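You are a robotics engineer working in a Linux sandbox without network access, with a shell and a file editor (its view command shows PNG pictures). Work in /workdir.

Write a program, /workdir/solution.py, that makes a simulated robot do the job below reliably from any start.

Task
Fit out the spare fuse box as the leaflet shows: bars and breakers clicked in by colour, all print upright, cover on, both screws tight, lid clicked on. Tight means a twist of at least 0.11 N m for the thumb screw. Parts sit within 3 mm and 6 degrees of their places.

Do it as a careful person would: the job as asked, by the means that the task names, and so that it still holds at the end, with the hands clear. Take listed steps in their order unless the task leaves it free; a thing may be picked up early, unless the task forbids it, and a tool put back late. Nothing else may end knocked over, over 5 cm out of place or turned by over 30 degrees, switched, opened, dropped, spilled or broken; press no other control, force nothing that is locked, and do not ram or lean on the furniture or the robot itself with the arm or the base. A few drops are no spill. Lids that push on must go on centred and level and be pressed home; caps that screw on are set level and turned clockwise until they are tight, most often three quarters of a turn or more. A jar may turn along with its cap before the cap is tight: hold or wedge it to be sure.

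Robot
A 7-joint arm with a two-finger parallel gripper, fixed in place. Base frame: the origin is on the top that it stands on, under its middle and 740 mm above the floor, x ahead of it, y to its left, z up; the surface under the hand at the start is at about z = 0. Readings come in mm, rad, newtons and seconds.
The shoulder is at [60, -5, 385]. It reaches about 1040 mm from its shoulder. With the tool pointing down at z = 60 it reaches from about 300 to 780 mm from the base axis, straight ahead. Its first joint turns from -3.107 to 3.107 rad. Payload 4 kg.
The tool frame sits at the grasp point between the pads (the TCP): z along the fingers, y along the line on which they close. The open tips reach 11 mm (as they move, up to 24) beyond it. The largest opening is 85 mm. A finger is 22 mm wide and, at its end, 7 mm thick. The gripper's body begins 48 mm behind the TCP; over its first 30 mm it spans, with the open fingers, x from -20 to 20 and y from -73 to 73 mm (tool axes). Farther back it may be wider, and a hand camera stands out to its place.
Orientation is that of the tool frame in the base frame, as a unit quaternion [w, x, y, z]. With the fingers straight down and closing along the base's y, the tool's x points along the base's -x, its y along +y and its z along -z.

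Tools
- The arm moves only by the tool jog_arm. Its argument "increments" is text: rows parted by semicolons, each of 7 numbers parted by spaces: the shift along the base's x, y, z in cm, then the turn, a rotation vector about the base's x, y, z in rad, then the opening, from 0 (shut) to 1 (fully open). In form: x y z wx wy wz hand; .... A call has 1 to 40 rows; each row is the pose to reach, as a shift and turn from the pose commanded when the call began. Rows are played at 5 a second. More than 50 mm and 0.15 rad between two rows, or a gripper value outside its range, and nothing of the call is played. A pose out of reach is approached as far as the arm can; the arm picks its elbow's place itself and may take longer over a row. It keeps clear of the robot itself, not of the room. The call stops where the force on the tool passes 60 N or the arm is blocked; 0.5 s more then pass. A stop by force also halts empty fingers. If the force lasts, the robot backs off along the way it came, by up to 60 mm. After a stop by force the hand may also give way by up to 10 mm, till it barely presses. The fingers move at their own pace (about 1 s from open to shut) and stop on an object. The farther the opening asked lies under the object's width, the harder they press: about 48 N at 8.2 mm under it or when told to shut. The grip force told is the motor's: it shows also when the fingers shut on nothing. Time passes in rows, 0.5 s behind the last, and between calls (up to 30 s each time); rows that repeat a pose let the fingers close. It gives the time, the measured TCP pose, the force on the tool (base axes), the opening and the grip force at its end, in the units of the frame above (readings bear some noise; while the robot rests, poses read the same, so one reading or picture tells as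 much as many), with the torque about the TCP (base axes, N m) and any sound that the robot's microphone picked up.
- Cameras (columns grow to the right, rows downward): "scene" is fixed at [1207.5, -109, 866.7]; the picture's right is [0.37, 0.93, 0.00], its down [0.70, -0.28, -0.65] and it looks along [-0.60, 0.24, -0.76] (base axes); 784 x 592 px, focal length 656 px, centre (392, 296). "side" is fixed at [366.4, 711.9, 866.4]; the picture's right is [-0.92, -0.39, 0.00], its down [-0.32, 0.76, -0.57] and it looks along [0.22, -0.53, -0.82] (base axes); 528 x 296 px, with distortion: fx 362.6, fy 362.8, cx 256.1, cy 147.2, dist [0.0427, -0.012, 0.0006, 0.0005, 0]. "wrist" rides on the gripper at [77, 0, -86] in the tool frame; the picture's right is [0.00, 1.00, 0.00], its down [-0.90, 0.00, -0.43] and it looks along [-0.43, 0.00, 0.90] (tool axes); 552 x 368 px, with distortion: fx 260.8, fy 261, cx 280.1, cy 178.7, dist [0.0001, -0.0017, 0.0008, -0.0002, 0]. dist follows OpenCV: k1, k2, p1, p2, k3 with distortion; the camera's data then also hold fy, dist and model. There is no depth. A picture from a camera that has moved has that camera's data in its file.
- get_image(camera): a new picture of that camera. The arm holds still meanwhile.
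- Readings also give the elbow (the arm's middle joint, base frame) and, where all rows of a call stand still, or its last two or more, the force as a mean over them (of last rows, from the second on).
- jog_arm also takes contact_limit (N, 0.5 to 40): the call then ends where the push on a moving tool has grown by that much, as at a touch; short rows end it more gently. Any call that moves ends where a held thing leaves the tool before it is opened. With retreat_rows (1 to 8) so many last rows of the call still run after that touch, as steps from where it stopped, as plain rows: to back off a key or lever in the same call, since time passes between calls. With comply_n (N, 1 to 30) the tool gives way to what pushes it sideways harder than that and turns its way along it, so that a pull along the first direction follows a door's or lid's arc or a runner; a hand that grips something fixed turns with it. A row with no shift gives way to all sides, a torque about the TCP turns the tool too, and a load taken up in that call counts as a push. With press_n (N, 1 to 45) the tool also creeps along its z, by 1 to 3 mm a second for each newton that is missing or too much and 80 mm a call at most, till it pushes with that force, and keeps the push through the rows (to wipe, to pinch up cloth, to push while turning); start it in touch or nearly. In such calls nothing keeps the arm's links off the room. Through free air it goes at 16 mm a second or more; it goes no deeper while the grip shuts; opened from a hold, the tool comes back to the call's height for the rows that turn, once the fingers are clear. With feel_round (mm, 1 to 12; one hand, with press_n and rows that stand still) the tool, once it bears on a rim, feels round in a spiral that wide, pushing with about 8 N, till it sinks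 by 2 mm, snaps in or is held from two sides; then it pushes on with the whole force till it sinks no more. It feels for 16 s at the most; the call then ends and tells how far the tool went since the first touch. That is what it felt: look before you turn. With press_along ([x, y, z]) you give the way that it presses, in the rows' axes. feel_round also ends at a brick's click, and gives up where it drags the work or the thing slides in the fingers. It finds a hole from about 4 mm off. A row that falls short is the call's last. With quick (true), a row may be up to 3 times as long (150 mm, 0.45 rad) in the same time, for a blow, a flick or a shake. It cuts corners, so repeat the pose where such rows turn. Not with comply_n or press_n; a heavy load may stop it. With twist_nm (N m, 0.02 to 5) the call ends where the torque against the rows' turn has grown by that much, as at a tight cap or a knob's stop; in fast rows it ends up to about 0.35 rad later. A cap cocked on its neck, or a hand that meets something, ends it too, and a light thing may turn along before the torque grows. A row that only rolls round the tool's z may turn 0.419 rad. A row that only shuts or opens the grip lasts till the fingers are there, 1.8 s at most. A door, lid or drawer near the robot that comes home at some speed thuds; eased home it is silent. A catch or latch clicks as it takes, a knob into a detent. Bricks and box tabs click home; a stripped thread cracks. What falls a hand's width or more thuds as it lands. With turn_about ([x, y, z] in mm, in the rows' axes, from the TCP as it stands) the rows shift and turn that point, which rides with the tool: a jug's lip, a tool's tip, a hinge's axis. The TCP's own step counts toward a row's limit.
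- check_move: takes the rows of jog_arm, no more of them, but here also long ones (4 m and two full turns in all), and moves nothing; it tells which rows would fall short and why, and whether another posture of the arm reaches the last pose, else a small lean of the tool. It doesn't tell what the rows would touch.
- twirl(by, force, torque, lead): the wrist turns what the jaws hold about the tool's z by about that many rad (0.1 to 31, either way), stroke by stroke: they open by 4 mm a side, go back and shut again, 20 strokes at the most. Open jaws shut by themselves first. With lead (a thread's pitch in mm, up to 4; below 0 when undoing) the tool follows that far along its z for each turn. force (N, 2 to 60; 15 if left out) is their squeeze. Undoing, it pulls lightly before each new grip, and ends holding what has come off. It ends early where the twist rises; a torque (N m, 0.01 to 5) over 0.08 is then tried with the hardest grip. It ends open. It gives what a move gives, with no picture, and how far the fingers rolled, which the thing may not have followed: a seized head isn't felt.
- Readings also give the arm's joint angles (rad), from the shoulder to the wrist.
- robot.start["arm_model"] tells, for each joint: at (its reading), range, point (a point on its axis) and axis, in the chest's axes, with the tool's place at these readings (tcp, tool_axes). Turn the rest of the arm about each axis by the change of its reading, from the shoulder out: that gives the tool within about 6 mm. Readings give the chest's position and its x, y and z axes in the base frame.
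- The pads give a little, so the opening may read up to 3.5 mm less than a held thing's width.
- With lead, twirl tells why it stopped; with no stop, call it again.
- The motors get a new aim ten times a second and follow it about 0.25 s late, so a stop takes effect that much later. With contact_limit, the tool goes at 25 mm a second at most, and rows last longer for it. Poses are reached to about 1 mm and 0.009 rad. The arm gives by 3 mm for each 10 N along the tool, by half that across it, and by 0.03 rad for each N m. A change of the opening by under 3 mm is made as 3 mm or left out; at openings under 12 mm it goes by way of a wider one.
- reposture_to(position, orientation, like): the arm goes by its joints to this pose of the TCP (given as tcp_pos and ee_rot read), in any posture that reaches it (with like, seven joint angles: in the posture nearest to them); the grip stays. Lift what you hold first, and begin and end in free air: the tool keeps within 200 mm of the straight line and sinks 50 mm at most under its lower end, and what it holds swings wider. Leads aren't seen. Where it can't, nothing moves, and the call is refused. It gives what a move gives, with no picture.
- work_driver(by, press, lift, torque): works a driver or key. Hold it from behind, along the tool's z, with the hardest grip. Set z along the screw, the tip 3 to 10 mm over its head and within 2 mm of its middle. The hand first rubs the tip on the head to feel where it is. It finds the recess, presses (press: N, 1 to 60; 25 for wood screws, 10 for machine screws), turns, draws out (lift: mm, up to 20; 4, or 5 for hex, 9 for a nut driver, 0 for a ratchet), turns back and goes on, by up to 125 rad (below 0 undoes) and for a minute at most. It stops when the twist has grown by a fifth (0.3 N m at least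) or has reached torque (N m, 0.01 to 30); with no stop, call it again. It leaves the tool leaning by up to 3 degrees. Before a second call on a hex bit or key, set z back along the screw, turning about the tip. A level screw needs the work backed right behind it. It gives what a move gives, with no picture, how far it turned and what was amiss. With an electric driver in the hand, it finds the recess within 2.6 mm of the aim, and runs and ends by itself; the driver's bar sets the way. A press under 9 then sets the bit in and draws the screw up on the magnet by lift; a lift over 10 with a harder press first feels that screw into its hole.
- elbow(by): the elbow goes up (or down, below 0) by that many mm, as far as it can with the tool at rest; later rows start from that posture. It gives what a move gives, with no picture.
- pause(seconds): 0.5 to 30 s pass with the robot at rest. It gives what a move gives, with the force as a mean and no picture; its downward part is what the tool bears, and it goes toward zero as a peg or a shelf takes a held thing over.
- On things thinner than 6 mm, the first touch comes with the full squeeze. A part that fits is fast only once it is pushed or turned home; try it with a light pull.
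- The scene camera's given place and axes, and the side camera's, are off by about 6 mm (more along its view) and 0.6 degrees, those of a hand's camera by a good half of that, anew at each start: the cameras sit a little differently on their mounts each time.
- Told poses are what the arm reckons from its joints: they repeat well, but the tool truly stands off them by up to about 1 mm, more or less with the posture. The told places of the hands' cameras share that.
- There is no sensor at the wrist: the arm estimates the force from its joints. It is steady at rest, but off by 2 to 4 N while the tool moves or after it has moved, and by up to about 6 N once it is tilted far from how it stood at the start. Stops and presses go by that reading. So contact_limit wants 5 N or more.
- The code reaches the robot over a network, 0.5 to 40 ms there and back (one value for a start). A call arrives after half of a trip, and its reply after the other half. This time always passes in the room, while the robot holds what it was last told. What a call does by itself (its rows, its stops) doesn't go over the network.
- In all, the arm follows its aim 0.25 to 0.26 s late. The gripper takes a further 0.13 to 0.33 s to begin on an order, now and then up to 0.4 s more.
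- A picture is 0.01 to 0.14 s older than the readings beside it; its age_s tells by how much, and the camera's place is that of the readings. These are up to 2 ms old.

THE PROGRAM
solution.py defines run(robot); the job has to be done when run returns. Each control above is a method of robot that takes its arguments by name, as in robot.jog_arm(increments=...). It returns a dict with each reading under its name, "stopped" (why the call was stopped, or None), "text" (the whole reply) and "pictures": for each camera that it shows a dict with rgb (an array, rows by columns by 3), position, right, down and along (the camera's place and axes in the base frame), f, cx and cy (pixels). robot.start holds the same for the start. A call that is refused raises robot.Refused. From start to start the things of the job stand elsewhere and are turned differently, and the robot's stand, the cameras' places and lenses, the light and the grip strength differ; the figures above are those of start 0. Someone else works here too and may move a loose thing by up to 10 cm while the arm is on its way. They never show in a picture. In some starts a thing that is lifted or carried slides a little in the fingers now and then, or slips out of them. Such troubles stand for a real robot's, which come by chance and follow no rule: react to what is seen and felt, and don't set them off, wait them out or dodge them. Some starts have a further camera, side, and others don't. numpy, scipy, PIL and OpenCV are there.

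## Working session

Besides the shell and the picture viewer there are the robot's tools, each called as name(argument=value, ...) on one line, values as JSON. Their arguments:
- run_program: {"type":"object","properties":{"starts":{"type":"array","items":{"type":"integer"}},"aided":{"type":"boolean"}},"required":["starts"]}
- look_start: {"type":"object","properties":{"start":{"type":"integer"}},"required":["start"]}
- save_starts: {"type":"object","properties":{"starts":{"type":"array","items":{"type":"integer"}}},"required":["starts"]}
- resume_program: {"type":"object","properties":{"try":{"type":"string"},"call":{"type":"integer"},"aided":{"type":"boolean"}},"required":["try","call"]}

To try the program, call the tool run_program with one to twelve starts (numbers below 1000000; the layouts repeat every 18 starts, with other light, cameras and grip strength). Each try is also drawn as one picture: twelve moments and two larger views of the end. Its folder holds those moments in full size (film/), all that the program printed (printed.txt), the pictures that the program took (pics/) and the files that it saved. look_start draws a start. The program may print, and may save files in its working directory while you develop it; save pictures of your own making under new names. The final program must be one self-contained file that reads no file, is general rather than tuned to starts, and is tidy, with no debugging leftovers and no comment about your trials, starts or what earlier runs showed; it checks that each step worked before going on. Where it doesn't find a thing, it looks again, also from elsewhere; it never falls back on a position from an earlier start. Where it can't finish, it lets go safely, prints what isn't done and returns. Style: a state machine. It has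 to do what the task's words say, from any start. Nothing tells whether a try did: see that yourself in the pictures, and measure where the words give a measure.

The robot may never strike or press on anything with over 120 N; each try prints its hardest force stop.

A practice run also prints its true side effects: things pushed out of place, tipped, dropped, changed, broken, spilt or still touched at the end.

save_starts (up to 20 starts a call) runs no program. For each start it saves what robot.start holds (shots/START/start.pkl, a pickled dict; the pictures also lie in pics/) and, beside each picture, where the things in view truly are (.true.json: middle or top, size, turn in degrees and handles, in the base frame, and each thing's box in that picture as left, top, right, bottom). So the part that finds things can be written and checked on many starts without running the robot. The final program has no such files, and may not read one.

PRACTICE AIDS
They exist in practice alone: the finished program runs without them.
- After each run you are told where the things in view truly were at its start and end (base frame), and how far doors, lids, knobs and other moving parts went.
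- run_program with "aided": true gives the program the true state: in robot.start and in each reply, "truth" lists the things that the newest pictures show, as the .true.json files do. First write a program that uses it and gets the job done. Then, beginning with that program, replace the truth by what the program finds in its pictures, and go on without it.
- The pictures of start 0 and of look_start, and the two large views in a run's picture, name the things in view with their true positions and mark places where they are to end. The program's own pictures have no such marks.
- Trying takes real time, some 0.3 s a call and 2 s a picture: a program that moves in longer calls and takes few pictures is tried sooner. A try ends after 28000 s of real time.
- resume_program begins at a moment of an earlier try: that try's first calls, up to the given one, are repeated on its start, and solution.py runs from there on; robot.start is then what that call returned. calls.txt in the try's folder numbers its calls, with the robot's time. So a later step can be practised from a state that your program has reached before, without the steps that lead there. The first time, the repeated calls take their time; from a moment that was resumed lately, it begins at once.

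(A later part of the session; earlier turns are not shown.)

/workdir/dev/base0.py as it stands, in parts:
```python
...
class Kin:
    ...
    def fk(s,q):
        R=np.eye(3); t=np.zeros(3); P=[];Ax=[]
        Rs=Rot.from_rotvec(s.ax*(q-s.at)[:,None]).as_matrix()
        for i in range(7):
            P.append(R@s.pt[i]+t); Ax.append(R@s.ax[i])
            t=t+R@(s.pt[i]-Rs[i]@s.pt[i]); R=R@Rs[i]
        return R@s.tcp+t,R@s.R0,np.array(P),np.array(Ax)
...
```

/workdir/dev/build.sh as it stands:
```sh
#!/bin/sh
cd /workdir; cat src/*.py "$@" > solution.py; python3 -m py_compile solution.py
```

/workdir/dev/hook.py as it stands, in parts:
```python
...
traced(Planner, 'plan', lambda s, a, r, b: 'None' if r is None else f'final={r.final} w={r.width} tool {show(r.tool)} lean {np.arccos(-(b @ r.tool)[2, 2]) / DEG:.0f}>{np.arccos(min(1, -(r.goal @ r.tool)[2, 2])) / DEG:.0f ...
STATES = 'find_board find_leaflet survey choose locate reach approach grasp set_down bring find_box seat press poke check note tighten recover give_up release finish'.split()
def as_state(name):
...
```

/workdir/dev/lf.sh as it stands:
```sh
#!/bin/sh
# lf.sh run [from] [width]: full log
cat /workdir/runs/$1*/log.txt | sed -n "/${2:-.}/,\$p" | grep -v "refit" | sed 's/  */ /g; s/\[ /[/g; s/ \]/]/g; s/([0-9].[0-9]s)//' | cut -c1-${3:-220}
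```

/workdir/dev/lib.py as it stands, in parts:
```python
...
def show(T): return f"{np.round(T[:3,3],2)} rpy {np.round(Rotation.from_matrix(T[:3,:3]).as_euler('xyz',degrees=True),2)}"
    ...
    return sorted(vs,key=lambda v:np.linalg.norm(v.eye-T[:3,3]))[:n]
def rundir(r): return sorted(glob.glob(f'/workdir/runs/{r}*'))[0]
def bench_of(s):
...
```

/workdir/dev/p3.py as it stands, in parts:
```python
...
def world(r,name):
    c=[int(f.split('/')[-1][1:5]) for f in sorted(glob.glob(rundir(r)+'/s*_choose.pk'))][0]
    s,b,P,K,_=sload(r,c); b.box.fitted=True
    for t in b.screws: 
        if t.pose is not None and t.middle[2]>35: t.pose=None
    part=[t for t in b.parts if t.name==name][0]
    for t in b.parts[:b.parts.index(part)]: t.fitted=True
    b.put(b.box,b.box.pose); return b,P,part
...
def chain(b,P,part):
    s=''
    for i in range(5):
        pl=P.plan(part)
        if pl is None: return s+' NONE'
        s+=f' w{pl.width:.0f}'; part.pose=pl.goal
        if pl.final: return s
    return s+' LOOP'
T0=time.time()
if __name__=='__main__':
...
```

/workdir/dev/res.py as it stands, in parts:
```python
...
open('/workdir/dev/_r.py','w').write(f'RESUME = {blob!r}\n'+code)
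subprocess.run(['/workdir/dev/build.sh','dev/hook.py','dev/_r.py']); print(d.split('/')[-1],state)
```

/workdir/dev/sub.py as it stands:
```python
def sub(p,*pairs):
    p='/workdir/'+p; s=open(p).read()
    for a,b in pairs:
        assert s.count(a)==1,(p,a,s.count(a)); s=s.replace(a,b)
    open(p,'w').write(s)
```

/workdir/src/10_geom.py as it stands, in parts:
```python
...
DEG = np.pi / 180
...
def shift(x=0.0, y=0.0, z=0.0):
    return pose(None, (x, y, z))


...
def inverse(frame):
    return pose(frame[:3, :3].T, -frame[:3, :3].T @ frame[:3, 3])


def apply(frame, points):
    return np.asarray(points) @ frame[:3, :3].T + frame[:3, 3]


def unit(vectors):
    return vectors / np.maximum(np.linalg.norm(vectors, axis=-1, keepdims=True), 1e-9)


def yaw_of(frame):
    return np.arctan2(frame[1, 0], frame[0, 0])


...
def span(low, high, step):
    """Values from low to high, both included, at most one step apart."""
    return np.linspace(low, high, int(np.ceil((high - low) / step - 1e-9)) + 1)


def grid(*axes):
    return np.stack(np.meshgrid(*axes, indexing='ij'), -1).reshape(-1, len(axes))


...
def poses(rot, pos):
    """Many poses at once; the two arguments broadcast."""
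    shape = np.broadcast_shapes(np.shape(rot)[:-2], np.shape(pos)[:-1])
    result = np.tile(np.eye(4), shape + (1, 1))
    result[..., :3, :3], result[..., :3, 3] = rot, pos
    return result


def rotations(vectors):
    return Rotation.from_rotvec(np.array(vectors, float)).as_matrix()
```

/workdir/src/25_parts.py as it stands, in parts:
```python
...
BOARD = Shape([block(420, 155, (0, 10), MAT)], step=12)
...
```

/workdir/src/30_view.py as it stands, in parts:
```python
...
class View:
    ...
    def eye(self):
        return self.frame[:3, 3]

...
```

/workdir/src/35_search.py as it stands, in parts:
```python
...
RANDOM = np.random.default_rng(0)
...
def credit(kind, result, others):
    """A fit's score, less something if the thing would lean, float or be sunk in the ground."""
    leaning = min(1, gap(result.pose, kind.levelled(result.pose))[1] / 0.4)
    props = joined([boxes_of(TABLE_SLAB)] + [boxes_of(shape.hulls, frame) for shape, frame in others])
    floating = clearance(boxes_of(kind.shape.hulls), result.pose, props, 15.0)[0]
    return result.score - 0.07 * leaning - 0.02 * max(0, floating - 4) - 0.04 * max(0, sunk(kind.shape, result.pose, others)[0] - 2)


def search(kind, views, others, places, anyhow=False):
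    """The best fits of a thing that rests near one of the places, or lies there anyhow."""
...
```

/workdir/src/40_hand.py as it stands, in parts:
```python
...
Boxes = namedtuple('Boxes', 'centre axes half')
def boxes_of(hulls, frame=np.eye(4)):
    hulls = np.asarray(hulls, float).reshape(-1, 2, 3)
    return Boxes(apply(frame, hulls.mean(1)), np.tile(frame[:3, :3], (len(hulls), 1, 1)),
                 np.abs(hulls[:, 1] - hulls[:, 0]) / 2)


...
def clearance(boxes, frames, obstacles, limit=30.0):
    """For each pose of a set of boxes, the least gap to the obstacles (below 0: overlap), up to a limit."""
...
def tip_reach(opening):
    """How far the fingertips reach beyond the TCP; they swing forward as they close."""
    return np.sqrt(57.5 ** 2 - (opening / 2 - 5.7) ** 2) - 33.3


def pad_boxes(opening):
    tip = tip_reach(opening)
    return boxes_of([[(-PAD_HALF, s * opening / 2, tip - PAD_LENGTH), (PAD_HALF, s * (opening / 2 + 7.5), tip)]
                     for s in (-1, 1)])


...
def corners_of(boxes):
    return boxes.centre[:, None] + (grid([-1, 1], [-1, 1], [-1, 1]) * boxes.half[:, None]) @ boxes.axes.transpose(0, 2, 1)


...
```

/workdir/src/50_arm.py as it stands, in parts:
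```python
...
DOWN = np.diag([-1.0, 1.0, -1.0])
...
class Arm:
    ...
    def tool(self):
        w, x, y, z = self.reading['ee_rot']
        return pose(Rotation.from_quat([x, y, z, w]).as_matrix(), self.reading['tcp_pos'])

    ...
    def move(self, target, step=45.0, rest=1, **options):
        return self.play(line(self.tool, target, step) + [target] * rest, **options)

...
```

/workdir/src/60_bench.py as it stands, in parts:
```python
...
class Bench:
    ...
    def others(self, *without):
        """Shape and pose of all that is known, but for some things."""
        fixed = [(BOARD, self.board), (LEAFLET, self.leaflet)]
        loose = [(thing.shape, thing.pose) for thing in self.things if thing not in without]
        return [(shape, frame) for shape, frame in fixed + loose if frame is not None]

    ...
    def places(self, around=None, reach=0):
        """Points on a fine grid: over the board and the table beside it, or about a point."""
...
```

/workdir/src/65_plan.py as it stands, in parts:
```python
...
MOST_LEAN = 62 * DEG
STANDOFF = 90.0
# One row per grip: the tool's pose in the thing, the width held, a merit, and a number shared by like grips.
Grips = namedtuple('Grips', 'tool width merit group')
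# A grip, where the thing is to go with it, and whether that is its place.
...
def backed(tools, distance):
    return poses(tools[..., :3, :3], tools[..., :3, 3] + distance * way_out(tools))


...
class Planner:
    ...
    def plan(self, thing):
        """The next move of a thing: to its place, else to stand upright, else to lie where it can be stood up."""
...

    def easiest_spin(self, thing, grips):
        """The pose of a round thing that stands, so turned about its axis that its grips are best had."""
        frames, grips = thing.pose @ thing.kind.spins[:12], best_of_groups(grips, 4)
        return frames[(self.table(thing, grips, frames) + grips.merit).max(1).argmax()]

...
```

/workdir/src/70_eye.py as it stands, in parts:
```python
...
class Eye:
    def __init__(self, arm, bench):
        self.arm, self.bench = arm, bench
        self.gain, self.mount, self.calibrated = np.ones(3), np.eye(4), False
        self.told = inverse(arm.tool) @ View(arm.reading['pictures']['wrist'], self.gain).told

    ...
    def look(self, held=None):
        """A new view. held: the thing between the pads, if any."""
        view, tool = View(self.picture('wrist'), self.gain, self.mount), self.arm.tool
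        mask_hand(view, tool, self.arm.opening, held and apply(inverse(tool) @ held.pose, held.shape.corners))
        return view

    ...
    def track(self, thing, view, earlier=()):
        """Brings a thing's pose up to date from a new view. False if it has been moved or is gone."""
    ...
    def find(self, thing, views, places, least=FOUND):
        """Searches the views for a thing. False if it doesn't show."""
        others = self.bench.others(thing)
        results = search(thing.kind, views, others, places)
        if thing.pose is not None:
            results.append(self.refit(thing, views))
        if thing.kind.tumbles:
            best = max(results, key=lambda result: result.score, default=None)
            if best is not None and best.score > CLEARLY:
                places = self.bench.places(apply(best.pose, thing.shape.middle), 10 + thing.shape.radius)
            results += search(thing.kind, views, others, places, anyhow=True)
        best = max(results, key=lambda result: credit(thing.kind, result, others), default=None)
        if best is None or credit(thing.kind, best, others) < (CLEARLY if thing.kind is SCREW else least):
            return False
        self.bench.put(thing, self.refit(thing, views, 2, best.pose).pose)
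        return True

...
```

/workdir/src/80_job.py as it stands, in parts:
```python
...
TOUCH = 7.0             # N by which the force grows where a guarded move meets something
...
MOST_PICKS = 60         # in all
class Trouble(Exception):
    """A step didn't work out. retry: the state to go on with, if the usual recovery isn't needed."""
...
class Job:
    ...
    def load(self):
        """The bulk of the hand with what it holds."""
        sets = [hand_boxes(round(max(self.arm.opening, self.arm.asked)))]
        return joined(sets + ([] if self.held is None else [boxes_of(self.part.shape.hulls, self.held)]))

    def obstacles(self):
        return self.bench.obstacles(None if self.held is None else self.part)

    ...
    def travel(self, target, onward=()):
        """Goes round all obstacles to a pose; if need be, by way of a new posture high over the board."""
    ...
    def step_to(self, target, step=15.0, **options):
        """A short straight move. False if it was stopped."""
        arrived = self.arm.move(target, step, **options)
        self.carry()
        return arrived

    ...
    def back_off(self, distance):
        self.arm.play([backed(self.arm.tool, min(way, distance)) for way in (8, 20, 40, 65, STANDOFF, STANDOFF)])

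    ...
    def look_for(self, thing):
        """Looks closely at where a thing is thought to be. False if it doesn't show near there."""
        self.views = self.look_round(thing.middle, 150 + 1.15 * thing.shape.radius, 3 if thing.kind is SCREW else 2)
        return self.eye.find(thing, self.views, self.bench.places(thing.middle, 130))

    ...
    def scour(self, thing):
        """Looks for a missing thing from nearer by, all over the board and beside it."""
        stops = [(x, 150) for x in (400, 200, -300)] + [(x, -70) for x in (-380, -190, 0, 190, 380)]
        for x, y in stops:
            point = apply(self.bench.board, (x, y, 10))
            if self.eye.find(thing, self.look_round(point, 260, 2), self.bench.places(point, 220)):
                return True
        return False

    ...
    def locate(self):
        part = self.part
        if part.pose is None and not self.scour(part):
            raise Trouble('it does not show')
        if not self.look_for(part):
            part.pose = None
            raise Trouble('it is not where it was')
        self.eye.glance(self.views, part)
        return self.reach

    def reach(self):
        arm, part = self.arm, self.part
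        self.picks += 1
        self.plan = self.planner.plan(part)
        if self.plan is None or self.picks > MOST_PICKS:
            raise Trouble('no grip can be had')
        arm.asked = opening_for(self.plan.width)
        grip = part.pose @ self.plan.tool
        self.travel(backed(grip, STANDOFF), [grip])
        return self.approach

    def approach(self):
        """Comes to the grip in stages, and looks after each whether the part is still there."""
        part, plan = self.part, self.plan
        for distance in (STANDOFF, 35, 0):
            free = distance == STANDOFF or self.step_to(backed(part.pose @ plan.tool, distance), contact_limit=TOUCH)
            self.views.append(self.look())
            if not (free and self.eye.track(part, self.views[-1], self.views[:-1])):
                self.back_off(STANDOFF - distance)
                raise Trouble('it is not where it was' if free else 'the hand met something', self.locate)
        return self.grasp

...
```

```bash
cd /workdir; for r in 027_start7 027_start16 027_start13 027_start15; do echo "--- $r"; grep -B4 "TROUBLE" runs/$r/log.txt | grep -v "refit\|picture" | sed 's/  */ /g; s/\[ /[/g' | cut -c1-210 | grep -B3 "left the fingers\|not where"; done
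```

```text
--- 027_start7
== grasp blue bar #54 t=133 real=262
 #55 t=135 jog_ax1 -> [678.2 118.3 35.6] F[0.2 -0.3 1.3] w56.0 
 #56 t=137 jog_ax8 -> [678.8 118.7 96.4] F[1. 1.6 -0.1] w45.5 stopped in row 8: the held thing left the tool; the commande 
!! TROUBLE blue bar it has left the fingers 
--
 in_hand TRUE [-5.7 -0.1 34.8] err [1. 0.1 1. ] tilt 0/1 0.46 n201 intool moved [-0.3 0.06 0.36] 0.5deg inbox [266.4 -18.7 59.5] rpy [-0.1 0.6 -0.2] (0.1s)
== bring yellow breaker #354 t=657 real=1052
 #355 t=659 jog_ax12 -> [448.7 127.9 199.5] F[0. -0.3 2. ] w34.6 stopped in row 7: the held thing left the tool; the commande ['heard: thud']
!! TROUBLE yellow breaker it has left the fingers 
--
 track right screw False moved [0. 0. 0.] 0.0deg TRUE [-2.4 -225. 86.1] err [-10.5 224. 20.8] tilt 0/131 (0.2s)
 #499 t=911 jog_ax6 -> [636.1 -279.7 156.1] F[1.5 0.9 -1.4] w29.0 
!! TROUBLE right screw it is not where it was 
--
 track right screw False moved [0. 0. 0.] 0.0deg TRUE [-60. -47.5 149.1] err [59.8 46.6 -44.5] tilt 0/134 (0.2s)
 #509 t=934 jog_ax6 -> [651.4 -152. 208.3] F[0.5 -1. 0.5] w29.0 
!! TROUBLE right screw it is not where it was 
--
 #516 t=943 jog_ax6 -> [619.1 -149.6 174.3] F[0.2 -0.3 0.9] w29.0 
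 find right screw False [627. -126.8 116.7] rpy [-180. 46.4 135. ] moved [0. 0. 0.] 0.0deg (1.5s)
!! TROUBLE right screw it is not where it was 
--
 in_hand TRUE [1.6 0.1 11.6] err [-1.2 0.5 -0.4] tilt 0/0 0.45 n110 intool moved [0.26 0.58 0.44] 0.3deg inbox [-300.8 80.9 60.4] rpy [0.2 0.1 -32.3] (0.1s)
== bring lid #614 t=1491 real=2251
 #615 t=1493 jog_ax10 -> [672.1 -199.1 124.7] F[1.6 -1.5 1.1] w50.4 stopped in row 4: the held thing left the tool; the commande 
!! TROUBLE lid it has left the fingers 
--- 027_start16
 in_hand TRUE [4.5 0.2 13.7] err [-0.5 -0.1 -0.3] tilt 0/0 0.56 n210 intool moved [0.14 0.08 0.76] 0.2deg inbox [-114.6 -149.7 60.3] rpy [-0.2 0.2 179.9] (0.1s)
== bring blue bar #34 t=86 real=208
 #35 t=88 jog_ax25 -> [706.7 33.9 119.7] F[0.8 0.3 -2.8] w46.5 stopped in row 5: the held thing left the tool; the commande 
!! TROUBLE blue bar it has left the fingers 
--
== choose left screw #411 t=734 real=1157
== locate right screw #411 t=734 real=1157
 find right screw False [99.5 51.8 21.1] rpy [0. -0. 41.9] moved [0. 0. 0.] 0.0deg (0.1s)
!! TROUBLE right screw it is not where it was 
--
== choose right screw #420 t=746 real=1172
== locate right screw #420 t=746 real=1172
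 find right screw False [33.8 183.7 37. ] rpy [-143.8 13.7 -108.4] moved [0. 0. 0.] 0.0deg (0.1s)
!! TROUBLE right screw it is not where it was 
--
== choose right screw #429 t=758 real=1191
== locate right screw #429 t=758 real=1191
 find right screw False [35.3 195.9 37.8] rpy [-167.8 -36.8 -20.5] moved [0. 0. 0.] 0.0deg (0.1s)
!! TROUBLE right screw it is not where it was 
--- 027_start13
 track green bar False moved [0. 0. 0.] 0.0deg TRUE [64. 62.6 51.3] err [-67.9 -62.8 -0.1] tilt 90/90 (0.2s)
 #99 t=191 jog_ax6 -> [620.6 177.8 122.1] F[-2.5 -0.1 -0.1] w66.1 
!! TROUBLE green bar it is not where it was 
--- 027_start15
 track main switch False moved [0. 0. 0.] 0.0deg TRUE [21.7 -36.6 48. ] err [2.6 36.6 -0.3] tilt 90/90 (0.2s)
 #131 t=246 jog_ax6 -> [504.1 292.4 131.3] F[2.4 -1.5 -0.7] w54.8 
!! TROUBLE main switch it is not where it was 
```

```bash
cd /workdir; export OMP_NUM_THREADS=1 OPENBLAS_NUM_THREADS=1; cat > /tmp/e.py <<'E'
exec(open('/workdir/dev/sub.py').read())
sub('src/65_plan.py',
('''    def easiest_spin(self, thing, grips):
''','''    def shove(self, thing):
        """Two poses of the shut hand between which it pushes a thing to where there is more room, or None."""
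        bench, bulk = self.bench, boxes_of(thing.shape.hulls, thing.pose)
        corners, everything, rest = corners_of(bulk).reshape(-1, 3), bench.obstacles(), bench.obstacles(thing)
        level = corners[:, 2].min() + 3
        walls = Boxes(*(field[corners_of(rest)[..., 2].max(1) > level] for field in rest))
        heading, side, lean, behind = grid(np.arange(0, 360, 30) * DEG, np.arange(0, 360, 45) * DEG, [0.1, 0.4, 0.7], [12, 22]).T
        rot = rotations(np.c_[np.cos(side), np.sin(side), 0 * side] * lean[:, None]) @ rotations(np.outer(heading, Z)) @ DOWN
        tips = thing.middle - tip_reach(0) * rot[:, :, 2]
        tips[:, 2] = level - (rot[:, 2] @ corners_of(pad_boxes(0)).reshape(-1, 3).T).min(1)
        best = (-np.inf, None)
        for way in rotations(np.outer(np.arange(0, 360, 15) * DEG + yaw_of(bench.board), Z))[:, :, 0]:
            room = clearance(bulk, poses(np.eye(3), np.outer(span(0, SHOVE, 5), way)), walls, 60.0)
            end = thing.middle + SHOVE * way
            x, y, _ = apply(inverse(bench.board), end)
            if room.min() < min(room[0] - 1, 1) or abs(x) > BOARD.bounds[1, 0] + 60 or y < BOARD.bounds[0, 1] + 10:
                continue
            starts = poses(rot, tips - np.outer(behind + ((thing.middle - corners) @ way).max(), way))
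            stops = poses(rot, starts[:, :3, 3] + np.outer(behind - 9 + SHOVE, way))
            merits = self.merits(starts, 0 * lean, everything)
            for frames in ((starts + stops) / 2, stops):
                left = np.isfinite(merits)
                merits[left] = np.minimum(merits[left], self.merits(frames[left], 0 * lean[left], rest))
            merits += room[-1] / 60 - abs(np.hypot(*end[:2]) - 550) / 100 + 0.05 * RANDOM.normal(size=len(merits))
            if merits.max() > best[0]:
                best = (merits.max(), (starts[merits.argmax()], stops[merits.argmax()]))
        return best[1]

    def easiest_spin(self, thing, grips):
'''),
('''STANDOFF = 90.0
''','''STANDOFF = 90.0
SHOVE = 45.0
'''))
sub('src/65_plan.py',("        walls = Boxes(","        upright = Boxes("),("way)), walls, 60.0)","way)), upright, 60.0)"))
sub('src/80_job.py',
('''        self.plan = self.planner.plan(part)
        if self.plan is None or self.picks > MOST_PICKS:
            raise Trouble('no grip can be had')
''','''        if self.picks > MOST_PICKS:
            raise Trouble('it has been tried too often')
        self.plan = self.planner.plan(part)
        if self.plan is None:
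            return self.shove
'''),
('''    def approach(self):
''','''    def shove(self):
        """Pushes a part that is too hemmed in for any grip out into the open."""
        arm, part = self.arm, self.part
        stroke = self.planner.shove(part)
        if stroke is None:
            raise Trouble('no grip can be had')
        start, stop = stroke
        arm.asked = 0
        self.travel(backed(start, STANDOFF), [start])
        if not self.eye.track(part, self.look(), self.views):
            raise Trouble('it is not where it was', self.locate)
        if self.step_to(start, contact_limit=TOUCH):
            self.step_to(stop, 3, contact_limit=TOUCH)
            part.pose = shift(*(arm.tool[:3, 3] - start[:3, 3]) * [0.8, 0.8, 0]) @ part.pose
            arm.move(shift(*5 * unit(start[:3, 3] - stop[:3, 3])) @ arm.tool)
        self.back_off(STANDOFF)
        return self.locate

    def approach(self):
'''),
('''        if not self.look_for(part):
            part.pose = None
''','''        if not self.look_for(part):
            self.eye.refuted.append((part.kind, part.middle))
            part.pose = None
'''),
("self.bench.places(point, 220)","self.bench.places(point, 250)"))
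sub('src/70_eye.py',
('''        self.told = inverse(arm.tool)''','''        self.refuted = []       # kinds of thing, each with a place at which a close look showed none
        self.told = inverse(arm.tool)'''),
('''        others = self.bench.others(thing)
        results = search(thing.kind, views, others, places)
''','''        others = self.bench.others(thing)

        def belief(result):
            middle = apply(result.pose, thing.shape.middle)
            refuted = any(kind is thing.kind and np.linalg.norm(middle - place) < 15 for kind, place in self.refuted)
            return credit(thing.kind, result, others) - 0.12 * refuted
        results = search(thing.kind, views, others, places)
'''),
('''        best = max(results, key=lambda result: credit(thing.kind, result, others), default=None)
        if best is None or credit(thing.kind, best, others) <''','''        best = max(results, key=belief, default=None)
        if best is None or belief(best) <'''))
sub('dev/hook.py',("locate reach approach","locate reach shove approach"))
E
python3 /tmp/e.py; sed -i 's/^def rundir/Eye.refuted=[]\ndef rundir/' dev/lib.py; cat > /tmp/e.py <<'E'
exec(open('/workdir/dev/sub.py').read())
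sub('dev/p3.py',("        if pl is None: return s+' NONE'\n","""        if pl is None:
            k=P.shove(part)
            if k is None: return s+' NONE'
            s+=' shove'; part.pose=shift(*SHOVE*unit(k[1][:3,3]-k[0][:3,3]))@part.pose; continue
"""),("range(5):","range(7):"))
E
python3 /tmp/e.py; cat > /tmp/t.py <<'E'
exec(open('/workdir/dev/p3.py').read().split("T0=time")[0])
for f in sorted(glob.glob('/tmp/f_*')):
    r,name,T=pickle.load(open(f,'rb')); b,P,part=world(r,name); part.pose=T; t=time.time(); k=P.shove(part)
    print(r,name,part.middle.round(),None if k is None else (show(k[0]),unit(k[1][:3,3]-k[0][:3,3])@b.board[:3,:3]),round(time.time()-t),chain(b,P,part),flush=True)
E
timeout 550 python3 /tmp/t.py
```

```text
027_start7 blue bar [675. 159.  16.] ('[685.46 205.98  38.1 ] rpy [175.94   4.05  89.86]', array([-0.5 ,  0.87,  0.  ])) 1  shove w56 w56
027_start5 blue bar [852.  55.  16.] ('[887.9   28.26  39.7 ] rpy [159.89 -11.23  62.  ]', array([ 0.97,  0.26, -0.  ])) 0  shove w56 w56
027_start5 blue bar [850.  55.  16.] ('[891.1   40.98  40.2 ] rpy [168.06 -19.71  32.08]', array([ 0.87,  0.5 , -0.  ])) 0  shove w56 w56
027_start12 left screw [277.  -5.   9.] ('[250.64 -14.92  29.84] rpy [157.16  33.91  52.95]', array([ 0., -1., -0.])) 0  shove w19
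027_start11 left screw [309. 107.  19.] None 0  NONE
027_start16 left screw [222.  50.   9.] ('[203.84  35.29  28.38] rpy [180.    40.11  90.  ]', array([ 0.26, -0.97,  0.  ])) 0  shove w29 w19
027_start15 left screw [254. 102.   9.] ('[226.06  89.72  29.85] rpy [157.16  33.91  52.95]', array([ 0., -1., -0.])) 0  shove w19 w19
```

```bash
cd /workdir; dev/build.sh dev/hook.py; df -h /workdir | tail -1; du -sh runs
```

```text
/dev/vda        252G  2.6G   79G   4% /
1.1G	runs
```

run_program(starts=[21,24,26,29,35,18,19,22], aided=true)

```text
start 21: the program ran to its end; ended at 1492 s after 602 calls; force stops 0; side effects: none; picture: runs/028_start21/film.png
truly, at the start (base frame, mm): spare fuse box middle [601.0, -75.0, 39.0], turned -47.0 degrees; fuse box cover middle [911.0, -287.0, 36.0], turned 137.0 degrees; blue neutral bar middle [806.0, -78.0, 16.0], turned 72.0 degrees; green earth bar middle [643.0, 91.0, 16.0], turned 143.0 degrees; wide main switch module middle [582.0, 153.0, 28.0], turned 36.0 degrees; six amp breaker middle [356.0, 165.0, 48.0], turned 135.0 degrees; ten amp breaker middle [451.0, 69.0, 48.0], turned 135.0 degrees; twenty amp breaker middle [470.0, 209.0, 48.0], turned 135.0 degrees; twenty-five amp breaker middle [404.0, 117.0, 48.0], turned 135.0 degrees; thirty-two amp breaker middle [423.0, 256.0, 48.0], turned 135.0 degrees; thumb screw middle [441.0, 4.0, 20.0], turned 130.0 degrees; thumb screw middle [300.0, -27.0, 10.0], turned -38.0 degrees; smoked lid middle [704.0, -290.0, 20.0], turned -58.0 degrees; fuse box leaflet middle [437.0, -311.0, 133.0], turned 134.0 degrees; fuse box board middle [605.0, -60.0, 13.0], turned 135.0 degrees
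truly, at the end (base frame, mm): spare fuse box middle [602.0, -75.0, 39.0], turned -47.0 degrees; fuse box cover middle [602.0, -75.0, 58.0], turned -47.0 degrees; blue neutral bar middle [615.0, -8.0, 42.0], turned -47.0 degrees; green earth bar middle [669.0, -66.0, 42.0], turned 133.0 degrees; wide main switch module middle [571.0, -42.0, 56.0], turned -47.0 degrees; six amp breaker middle [589.0, -61.0, 56.0], turned -47.0 degrees; ten amp breaker middle [602.0, -75.0, 56.0], turned -47.0 degrees; twenty amp breaker middle [614.0, -88.0, 56.0], turned -47.0 degrees; twenty-five amp breaker middle [626.0, -101.0, 56.0], turned -47.0 degrees; thirty-two amp breaker middle [638.0, -114.0, 56.0], turned -47.0 degrees; thumb screw middle [673.0, -151.0, 72.0], turned 67.0 degrees; thumb screw middle [530.0, 2.0, 72.0], turned 38.0 degrees; smoked lid middle [602.0, -75.0, 89.0], turned -47.0 degrees; fuse box board middle [605.0, -60.0, 13.0], turned 135.0 degrees; fuse box leaflet middle [437.0, -311.0, 133.0], turned 134.0 degrees
yellow breaker: it does not go into its place
The fuse box is fitted out.

start 24: the program ran to its end; ended at 68 s after 45 calls; force stops 0; side effects: none; picture: runs/028_start24/film.png
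truly, at the start (base frame, mm): spare fuse box middle [544.0, -49.0, 39.0], turned 135.0 degrees; fuse box cover middle [864.0, -209.0, 36.0], turned -46.0 degrees; blue neutral bar middle [716.0, 17.0, 16.0], turned -118.0 degrees; green earth bar middle [636.0, 106.0, 16.0], turned -54.0 degrees; wide main switch module middle [294.0, 311.0, 26.0], turned 135.0 degrees; six amp breaker middle [320.0, 200.0, 48.0], turned 135.0 degrees; ten amp breaker middle [416.0, 105.0, 48.0], turned 135.0 degrees; twenty amp breaker middle [435.0, 244.0, 48.0], turned 135.0 degrees; twenty-five amp breaker middle [368.0, 152.0, 48.0], turned 135.0 degrees; thirty-two amp breaker middle [387.0, 291.0, 48.0], turned 135.0 degrees; thumb screw middle [371.0, 52.0, 20.0], turned -175.0 degrees; thumb screw middle [334.0, 102.0, 20.0], turned 166.0 degrees; smoked lid middle [712.0, -327.0, 20.0], turned 135.0 degrees; fuse box board middle [569.0, -25.0, 13.0], turned 135.0 degrees; fuse box leaflet middle [353.0, -245.0, 133.0], turned 127.0 degrees
truly, at the end (base frame, mm): spare fuse box middle [544.0, -49.0, 39.0], turned 135.0 degrees; fuse box cover middle [864.0, -209.0, 36.0], turned -46.0 degrees; blue neutral bar middle [716.0, 17.0, 16.0], turned -118.0 degrees; green earth bar middle [636.0, 106.0, 16.0], turned -54.0 degrees; wide main switch module middle [294.0, 311.0, 26.0], turned 135.0 degrees; six amp breaker middle [320.0, 200.0, 48.0], turned 135.0 degrees; ten amp breaker middle [416.0, 105.0, 48.0], turned 135.0 degrees; twenty amp breaker middle [435.0, 244.0, 48.0], turned 135.0 degrees; twenty-five amp breaker middle [368.0, 152.0, 48.0], turned 135.0 degrees; thirty-two amp breaker middle [387.0, 291.0, 48.0], turned 135.0 degrees; thumb screw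 middle [371.0, 52.0, 20.0], turned -175.0 degrees; thumb screw middle [334.0, 102.0, 20.0], turned 166.0 degrees; smoked lid middle [712.0, -327.0, 20.0], turned 135.0 degrees
fuse box: no way leads there
fuse box: no way leads there
fuse box: no way leads there
fuse box: no way leads there
fuse box: no way leads there
fuse box: no way leads there
fuse box: no way leads there
fuse box: no way leads there
fuse box: no way leads there
fuse box: no way leads there
fuse box: no way leads there
Not done: blue bar not fitted, green bar not fitted, main switch not fitted, green breaker not fitted, red breaker not fitted, blue breaker not fitted, yellow breaker not fitted, purple breaker not fitted, cover not fitted, left screw not fitted, right screw not fitted, lid not fitted, left screw not tight, right screw not tight

start 26: the program ran to its end; ended at 1228 s after 512 calls; force stops 0; side effects: none; picture: runs/028_start26/film.png
truly, at the start (base frame, mm): spare fuse box middle [544.0, 21.0, 39.0], turned 135.0 degrees; fuse box cover middle [813.0, -120.0, 36.0], turned 135.0 degrees; blue neutral bar middle [682.0, 114.0, 16.0], turned -6.0 degrees; green earth bar middle [601.0, 201.0, 16.0], turned 104.0 degrees; wide main switch module middle [544.0, 249.0, 28.0], turned -1.0 degrees; six amp breaker middle [320.0, 271.0, 48.0], turned 135.0 degrees; ten amp breaker middle [416.0, 175.0, 48.0], turned 135.0 degrees; twenty amp breaker middle [435.0, 315.0, 48.0], turned 135.0 degrees; twenty-five amp breaker middle [368.0, 223.0, 48.0], turned 135.0 degrees; thirty-two amp breaker middle [387.0, 362.0, 48.0], turned 135.0 degrees; thumb screw middle [321.0, 101.0, 20.0], turned -46.0 degrees; thumb screw middle [281.0, 98.0, 10.0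], turned 117.0 degrees; smoked lid middle [700.0, -205.0, 20.0], turned 135.0 degrees
truly, at the end (base frame, mm): spare fuse box middle [545.0, 20.0, 39.0], turned 135.0 degrees; fuse box cover middle [545.0, 20.0, 58.0], turned 135.0 degrees; blue neutral bar middle [534.0, -47.0, 42.0], turned -45.0 degrees; green earth bar middle [478.0, 9.0, 42.0], turned -45.0 degrees; wide main switch module middle [577.0, -12.0, 56.0], turned 135.0 degrees; six amp breaker middle [557.0, 8.0, 56.0], turned 135.0 degrees; ten amp breaker middle [545.0, 20.0, 56.0], turned 135.0 degrees; twenty amp breaker middle [532.0, 33.0, 56.0], turned 135.0 degrees; twenty-five amp breaker middle [519.0, 46.0, 56.0], turned 135.0 degrees; thirty-two amp breaker middle [506.0, 58.0, 56.0], turned 135.0 degrees; thumb screw middle [619.0, -54.0, 72.0], turned -88.0 degrees; thumb screw middle [470.0, 94.0, 72.0], turned 49.0 degrees; smoked lid middle [545.0, 20.0, 89.0], turned 135.0 degrees; fuse box board middle [569.0, 46.0, 13.0], turned 135.0 degrees; fuse box leaflet middle [395.0, -174.0, 133.0], turned 137.0 degrees
The fuse box is fitted out.

start 29: the program ran to its end; ended at 1268 s after 525 calls; force stops 0; side effects: none; picture: runs/028_start29/film.png
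truly, at the start (base frame, mm): spare fuse box middle [544.0, 21.0, 39.0], turned 135.0 degrees; fuse box cover middle [813.0, -120.0, 36.0], turned 135.0 degrees; blue neutral bar middle [658.0, 93.0, 16.0], turned -130.0 degrees; green earth bar middle [518.0, 232.0, 16.0], turned -105.0 degrees; wide main switch module middle [326.0, 371.0, 28.0], turned 132.0 degrees; six amp breaker middle [320.0, 271.0, 48.0], turned 135.0 degrees; ten amp breaker middle [416.0, 175.0, 48.0], turned 135.0 degrees; twenty amp breaker middle [435.0, 315.0, 48.0], turned 135.0 degrees; twenty-five amp breaker middle [368.0, 223.0, 48.0], turned 135.0 degrees; thirty-two amp breaker middle [387.0, 362.0, 48.0], turned 135.0 degrees; thumb screw middle [353.0, 87.0, 20.0], turned -11.0 degrees; thumb screw middle [235.0, 70.0, 10.0], turned 20.0 degrees; smoked lid middle [700.0, -205.0, 20.0], turned 135.0 degrees; fuse box board middle [569.0, 46.0, 13.0], turned 135.0 degrees
truly, at the end (base frame, mm): spare fuse box middle [545.0, 21.0, 39.0], turned 135.0 degrees; fuse box cover middle [546.0, 21.0, 58.0], turned 135.0 degrees; blue neutral bar middle [535.0, -46.0, 42.0], turned 135.0 degrees; green earth bar middle [478.0, 11.0, 42.0], turned 135.0 degrees; wide main switch module middle [577.0, -10.0, 56.0], turned 135.0 degrees; six amp breaker middle [558.0, 9.0, 56.0], turned 135.0 degrees; ten amp breaker middle [545.0, 21.0, 56.0], turned 135.0 degrees; twenty amp breaker middle [533.0, 34.0, 56.0], turned 135.0 degrees; twenty-five amp breaker middle [520.0, 47.0, 56.0], turned 135.0 degrees; thirty-two amp breaker middle [507.0, 60.0, 56.0], turned 135.0 degrees; thumb screw middle [619.0, -53.0, 72.0], turned -109.0 degrees; thumb screw middle [471.0, 96.0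, 72.0], turned 99.0 degrees; smoked lid middle [546.0, 21.0, 89.0], turned 135.0 degrees; fuse box board middle [569.0, 46.0, 13.0], turned 135.0 degrees; fuse box leaflet middle [419.0, -206.0, 133.0], turned 133.0 degrees
The fuse box is fitted out.

start 35: the program ran to its end; ended at 1270 s after 515 calls; force stops 0; side effects: none; picture: runs/028_start35/film.png
truly, at the start (base frame, mm): spare fuse box middle [580.0, -85.0, 39.0], turned 135.0 degrees; fuse box cover middle [849.0, -226.0, 36.0], turned 135.0 degrees; blue neutral bar middle [714.0, -51.0, 16.0], turned -79.0 degrees; green earth bar middle [679.0, 93.0, 14.0], turned 93.0 degrees; wide main switch module middle [527.0, 152.0, 48.0], turned 135.0 degrees; six amp breaker middle [356.0, 165.0, 48.0], turned 135.0 degrees; ten amp breaker middle [451.0, 69.0, 48.0], turned 135.0 degrees; twenty amp breaker middle [470.0, 209.0, 48.0], turned 135.0 degrees; twenty-five amp breaker middle [404.0, 117.0, 48.0], turned 135.0 degrees; thirty-two amp breaker middle [423.0, 256.0, 48.0], turned 135.0 degrees; thumb screw middle [351.0, -6.0, 20.0], turned 124.0 degrees; thumb screw middle [319.0, 3.0, 12.0], turned -39.0 degrees; smoked lid middle [735.0, -311.0, 20.0], turned 135.0 degrees; fuse box leaflet middle [411.0, -278.0, 133.0], turned 132.0 degrees; fuse box board middle [605.0, -60.0, 13.0], turned 135.0 degrees
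truly, at the end (base frame, mm): spare fuse box middle [580.0, -85.0, 39.0], turned 135.0 degrees; fuse box cover middle [580.0, -85.0, 58.0], turned 135.0 degrees; blue neutral bar middle [570.0, -152.0, 42.0], turned 135.0 degrees; green earth bar middle [513.0, -96.0, 42.0], turned 135.0 degrees; wide main switch module middle [612.0, -117.0, 56.0], turned 135.0 degrees; six amp breaker middle [593.0, -98.0, 56.0], turned 135.0 degrees; ten amp breaker middle [580.0, -85.0, 56.0], turned 135.0 degrees; twenty amp breaker middle [568.0, -72.0, 56.0], turned 135.0 degrees; twenty-five amp breaker middle [555.0, -60.0, 56.0], turned 135.0 degrees; thirty-two amp breaker middle [542.0, -47.0, 56.0], turned 135.0 degrees; thumb screw middle [506.0, -11.0, 72.0], turned 14.0 degrees; thumb screw middle [655.0, -159.0, 72.0], turned -94.0 degrees; smoked lid middle [580.0, -85.0, 89.0], turned 135.0 degrees; fuse box board middle [605.0, -60.0, 13.0], turned 135.0 degrees; fuse box leaflet middle [411.0, -278.0, 133.0], turned 132.0 degrees
blue bar: it is not where it was
The fuse box is fitted out.

start 18: the program ran to its end; ended at 1455 s after 590 calls; force stops 0; side effects: none; picture: runs/028_start18/film.png
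truly, at the start (base frame, mm): spare fuse box middle [529.0, 89.0, 39.0], turned -41.0 degrees; fuse box cover middle [813.0, -49.0, 36.0], turned 135.0 degrees; blue neutral bar middle [713.0, 95.0, 16.0], turned 120.0 degrees; green earth bar middle [565.0, 254.0, 16.0], turned -98.0 degrees; wide main switch module middle [630.0, 189.0, 28.0], turned 50.0 degrees; six amp breaker middle [320.0, 342.0, 48.0], turned 135.0 degrees; ten amp breaker middle [416.0, 246.0, 48.0], turned 135.0 degrees; twenty amp breaker middle [435.0, 385.0, 48.0], turned 135.0 degrees; twenty-five amp breaker middle [368.0, 294.0, 48.0], turned 135.0 degrees; thirty-two amp breaker middle [387.0, 433.0, 48.0], turned 135.0 degrees; thumb screw middle [289.0, 178.0, 20.0], turned 143.0 degrees; thumb screw middle [308.0, 226.0, 27.0], turned 135.0 degrees; smoked lid middle [706.0, -196.0, 20.0], turned -32.0 degrees; fuse box leaflet middle [352.0, -85.0, 133.0], turned 132.0 degrees; fuse box board middle [569.0, 117.0, 13.0], turned 135.0 degrees
truly, at the end (base frame, mm): spare fuse box middle [529.0, 90.0, 39.0], turned -41.0 degrees; fuse box cover middle [529.0, 90.0, 58.0], turned -41.0 degrees; blue neutral bar middle [535.0, 158.0, 42.0], turned -41.0 degrees; green earth bar middle [595.0, 105.0, 42.0], turned -42.0 degrees; wide main switch module middle [495.0, 120.0, 57.0], turned -41.0 degrees; six amp breaker middle [516.0, 102.0, 56.0], turned -41.0 degrees; ten amp breaker middle [529.0, 90.0, 56.0], turned -41.0 degrees; twenty amp breaker middle [543.0, 78.0, 56.0], turned -42.0 degrees; twenty-five amp breaker middle [556.0, 66.0, 56.0], turned -41.0 degrees; thirty-two amp breaker middle [570.0, 54.0, 56.0], turned -41.0 degrees; thumb screw middle [608.0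, 21.0, 72.0], turned -108.0 degrees; thumb screw middle [450.0, 159.0, 72.0], turned 101.0 degrees; smoked lid middle [529.0, 90.0, 89.0], turned 138.0 degrees; fuse box board middle [569.0, 117.0, 13.0], turned 135.0 degrees; fuse box leaflet middle [352.0, -85.0, 133.0], turned 132.0 degrees
blue bar: it has left the fingers
green breaker: it does not go into its place
red breaker: it has left the fingers
The fuse box is fitted out.

start 19: the program ran to its end; ended at 1311 s after 539 calls; force stops 0; side effects: none; picture: runs/028_start19/film.png
truly, at the start (base frame, mm): spare fuse box middle [593.0, 56.0, 39.0], turned 135.0 degrees; fuse box cover middle [862.0, -83.0, 36.0], turned 135.0 degrees; blue neutral bar middle [761.0, 130.0, 16.0], turned -54.0 degrees; green earth bar middle [647.0, 217.0, 16.0], turned 94.0 degrees; wide main switch module middle [378.0, 450.0, 26.0], turned 135.0 degrees; six amp breaker middle [367.0, 304.0, 48.0], turned 135.0 degrees; ten amp breaker middle [463.0, 210.0, 48.0], turned 135.0 degrees; twenty amp breaker middle [481.0, 349.0, 48.0], turned 135.0 degrees; twenty-five amp breaker middle [415.0, 257.0, 48.0], turned 135.0 degrees; thirty-two amp breaker middle [434.0, 396.0, 48.0], turned 135.0 degrees; thumb screw middle [404.0, 96.0, 20.0], turned 146.0 degrees; thumb screw middle [276.0, 114.0, 10.0], turned 163.0 degrees; smoked lid middle [754.0, -217.0, 20.0], turned -22.0 degrees; fuse box leaflet middle [390.0, -135.0, 133.0], turned 141.0 degrees; fuse box board middle [617.0, 81.0, 13.0], turned 135.0 degrees
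truly, at the end (base frame, mm): spare fuse box middle [593.0, 56.0, 39.0], turned 135.0 degrees; fuse box cover middle [593.0, 55.0, 58.0], turned 135.0 degrees; blue neutral bar middle [583.0, -11.0, 42.0], turned 135.0 degrees; green earth bar middle [526.0, 45.0, 42.0], turned -45.0 degrees; wide main switch module middle [625.0, 25.0, 56.0], turned 135.0 degrees; six amp breaker middle [606.0, 44.0, 56.0], turned 135.0 degrees; ten amp breaker middle [593.0, 56.0, 56.0], turned 135.0 degrees; twenty amp breaker middle [580.0, 69.0, 56.0], turned 135.0 degrees; twenty-five amp breaker middle [568.0, 82.0, 56.0], turned 135.0 degrees; thirty-two amp breaker middle [555.0, 94.0, 56.0], turned 135.0 degrees; thumb screw middle [518.0, 130.0, 72.0], turned 62.0 degrees; thumb screw middle [668.0, -18.0, 72.0], turned -99.0 degrees; smoked lid middle [593.0, 55.0, 89.0], turned -45.0 degrees; fuse box board middle [618.0, 81.0, 13.0], turned 135.0 degrees; fuse box leaflet middle [390.0, -135.0, 133.0], turned 141.0 degrees
The fuse box is fitted out.

start 22: the program ran to its end; ended at 142 s after 105 calls; force stops 0; side effects: none; picture: runs/028_start22/film.png
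truly, at the start (base frame, mm): spare fuse box middle [547.0, -11.0, 39.0], turned -39.0 degrees; fuse box cover middle [853.0, -196.0, 36.0], turned -34.0 degrees; blue neutral bar middle [745.0, 31.0, 10.0], turned 133.0 degrees; green earth bar middle [595.0, 164.0, 16.0], turned 152.0 degrees; wide main switch module middle [474.0, 177.0, 28.0], turned -55.0 degrees; six amp breaker middle [320.0, 200.0, 48.0], turned 135.0 degrees; ten amp breaker middle [416.0, 105.0, 48.0], turned 135.0 degrees; twenty amp breaker middle [435.0, 244.0, 48.0], turned 135.0 degrees; twenty-five amp breaker middle [368.0, 152.0, 48.0], turned 135.0 degrees; thirty-two amp breaker middle [387.0, 291.0, 48.0], turned 135.0 degrees; thumb screw middle [339.0, 54.0, 27.0], turned 135.0 degrees; thumb screw middle [262.0, 42.0, 10.0], turned 87.0 degrees; smoked lid middle [711.0, -324.0, 20.0], turned 68.0 degrees
truly, at the end (base frame, mm): spare fuse box middle [547.0, -11.0, 39.0], turned -39.0 degrees; fuse box cover middle [853.0, -196.0, 36.0], turned -34.0 degrees; blue neutral bar middle [745.0, 31.0, 10.0], turned 133.0 degrees; green earth bar middle [595.0, 164.0, 16.0], turned 152.0 degrees; wide main switch module middle [474.0, 177.0, 28.0], turned -55.0 degrees; six amp breaker middle [320.0, 200.0, 48.0], turned 135.0 degrees; ten amp breaker middle [416.0, 105.0, 48.0], turned 135.0 degrees; twenty amp breaker middle [435.0, 244.0, 48.0], turned 135.0 degrees; twenty-five amp breaker middle [368.0, 152.0, 48.0], turned 135.0 degrees; thirty-two amp breaker middle [387.0, 291.0, 48.0], turned 135.0 degrees; thumb screw middle [339.0, 54.0, 27.0], turned 135.0 degrees; thumb screw middle [262.0, 42.0, 10.0], turned 87.0 degrees; smoked lid middle [711.0, -324.0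, 20.0], turned 68.0 degrees
fuse box: no way leads there
fuse box: no way leads there
fuse box: no way leads there
fuse box: no way leads there
fuse box: no way leads there
fuse box: no way leads there
fuse box: no way leads there
fuse box: no way leads there
fuse box: no way leads there
fuse box: no way leads there
fuse box: no way leads there
Not done: blue bar not fitted, green bar not fitted, main switch not fitted, green breaker not fitted, red breaker not fitted, blue breaker not fitted, yellow breaker not fitted, purple breaker not fitted, cover not fitted, left screw not fitted, right screw not fitted, lid not fitted, left screw not tight, right screw not tight
```

```bash
cd /workdir; dev/lf.sh 028_start24 | head -32; echo; dev/lf.sh 028_start22 | head -40
```

```text
== find_board fuse box #0 t=0 real=0
 #1 t=1 jog_ax2 -> [539.5 -60.5 389.9] F[0.7 0.6 0.3] w85.1 
== find_leaflet fuse box #2 t=1 real=2
 #3 t=12 reposx1 -> [597.5 8.7 389.9] F[-0.2 0.4 -1.1] w85.1 
 #4 picture v001
 #5 t=14 jog_ax5 -> [511.7 -80.8 304.7] F[1.2 1.2 -1.2] w85.1 
 #6 picture v002
 leaflet 0.52 [428.2 -181.8 5.3] rpy [59.9 -0. 126.8]
== survey fuse box #6 t=14 real=11
 #7 t=16 jog_ax8 -> [705.8 -241. 258.7] F[-0.4 0. -0.8] w85.1 
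 #8 picture v003
 #9 t=18 jog_ax5 -> [590.3 -128. 258.2] F[-0.1 -0.1 -0.3] w85.1 
 #10 picture v004
 #11 t=19 jog_ax5 -> [461.9 -3.5 258.] F[-0.4 -0.8 -1.] w85.1 
 #12 picture v005
 #13 t=22 jog_ax8 -> [554.6 -15.9 413.8] F[0.1 0.5 -1.] w85.1 
 #14 t=23 reposx1 -> [554.5 -15.6 413.6] F[-0.3 0.4 -0.6] w85.1 
!! TROUBLE fuse box no way leads there 
== recover fuse box #14 t=23 real=20
 #15 t=25 jog_ax6 -> [555.2 -16. 504.] F[0. 1.6 -1.3] w85.1 
== survey fuse box #15 t=25 real=21
 #16 t=27 jog_ax4 -> [554.1 -15.6 413.2] F[0.5 1.2 -0.4] w85.1 
 #17 t=28 reposx1 -> [554.1 -15.5 413.6] F[0.6 1.1 -0.2] w85.1 
!! TROUBLE fuse box no way leads there 
== recover fuse box #17 t=28 real=24
 #18 t=29 jog_ax6 -> [554.6 -16.2 504.1] F[0.1 -0.3 -0.4] w85.1 
== survey fuse box #18 t=29 real=25
 #19 t=31 jog_ax4 -> [555.3 -15.5 412.8] F[0.1 1. -1.5] w85.1 
 #20 t=32 reposx1 -> [555.3 -15.5 413.3] F[0.4 0.5 -1.3] w85.1 
!! TROUBLE fuse box no way leads there 
== recover fuse box #20 t=32 real=27
 #21 t=34 jog_ax6 -> [554.2 -15.7 504.1] F[-0.8 -0.1 -0.9] w85.1 

== find_board fuse box #0 t=0 real=0
 #1 t=1 jog_ax3 -> [414.8 286.7 390.] F[1.6 -2.6 -1.] w85.1 
== find_leaflet fuse box #2 t=1 real=2
 #3 t=7 reposx1 -> [587.9 8.3 389.9] F[0.4 0.5 -0.4] w85.1 
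 #4 picture v001
 #5 t=8 jog_ax5 -> [501.8 -79.5 303.7] F[0.4 0.7 -1.2] w85.1 
 #6 picture v002
 leaflet 0.5 [430.1 -168.9 3.] rpy [60. 0. 131.2]
== survey fuse box #6 t=8 real=9
 #7 t=12 jog_ax8 -> [697.6 -238.7 259.6] F[-0.7 -1.9 1.1] w85.1 
 #8 picture v003
 #9 t=14 jog_ax5 -> [581.7 -127.6 258.7] F[-0.5 -1.2 2.6] w85.1 
 #10 picture v004
 #11 t=16 jog_ax6 -> [452.3 -2.2 259.4] F[1.6 -0.9 0.4] w85.1 
 #12 picture v005
 #13 t=18 jog_ax9 -> [554.2 -16.4 413.3] F[-0.5 -1.4 -0.3] w85.1 
 #14 t=20 reposx1 -> [554.4 -16.7 414.1] F[-0.5 -0.5 0.1] w85.1 
!! TROUBLE fuse box no way leads there 
== recover fuse box #14 t=20 real=20
 #15 t=22 jog_ax6 -> [554.9 -17.1 504.1] F[-0.3 -0.5 -2.2] w85.1 
== survey fuse box #15 t=22 real=22
 #16 t=25 jog_ax9 -> [696. -237.9 259.1] F[-0.3 -2.1 0.1] w85.1 
 #17 picture v006
 #18 t=27 jog_ax5 -> [582.1 -128.6 258.8] F[-0.1 0.4 1.1] w85.1 
 #19 picture v007
 #20 t=29 jog_ax6 -> [452.4 -1.8 258.5] F[0.1 -2.1 0.9] w85.1 
 #21 picture v008
 #22 t=32 jog_ax9 -> [554.6 -16.6 414.5] F[-1.3 -1.1 0.8] w85.1 
 #23 t=33 reposx1 -> [554.5 -16.3 413.6] F[-0.4 0.1 -0.6] w85.1 
!! TROUBLE fuse box no way leads there 
== recover fuse box #23 t=33 real=33
 #24 t=35 jog_ax6 -> [555.1 -16.7 503.7] F[-1. 0.3 1.7] w85.1 
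== survey fuse box #24 t=35 real=34
 #25 t=38 jog_ax9 -> [696.6 -239.3 259.1] F[0.8 0.1 0.7] w85.1 
 #26 picture v009
 #27 t=39 jog_ax5 -> [581.1 -126.8 259.] F[0.6 -1.9 0.2] w85.1 
 #28 picture v010
 #29 t=41 jog_ax5 -> [452.5 -2.2 259.2] F[1.1 -0.8 2.2] w85.1 
 #30 picture v011
 #31 t=43 jog_ax8 -> [554.7 -16.5 413.5] F[-0.7 -1.1 0.5] w85.1 
```

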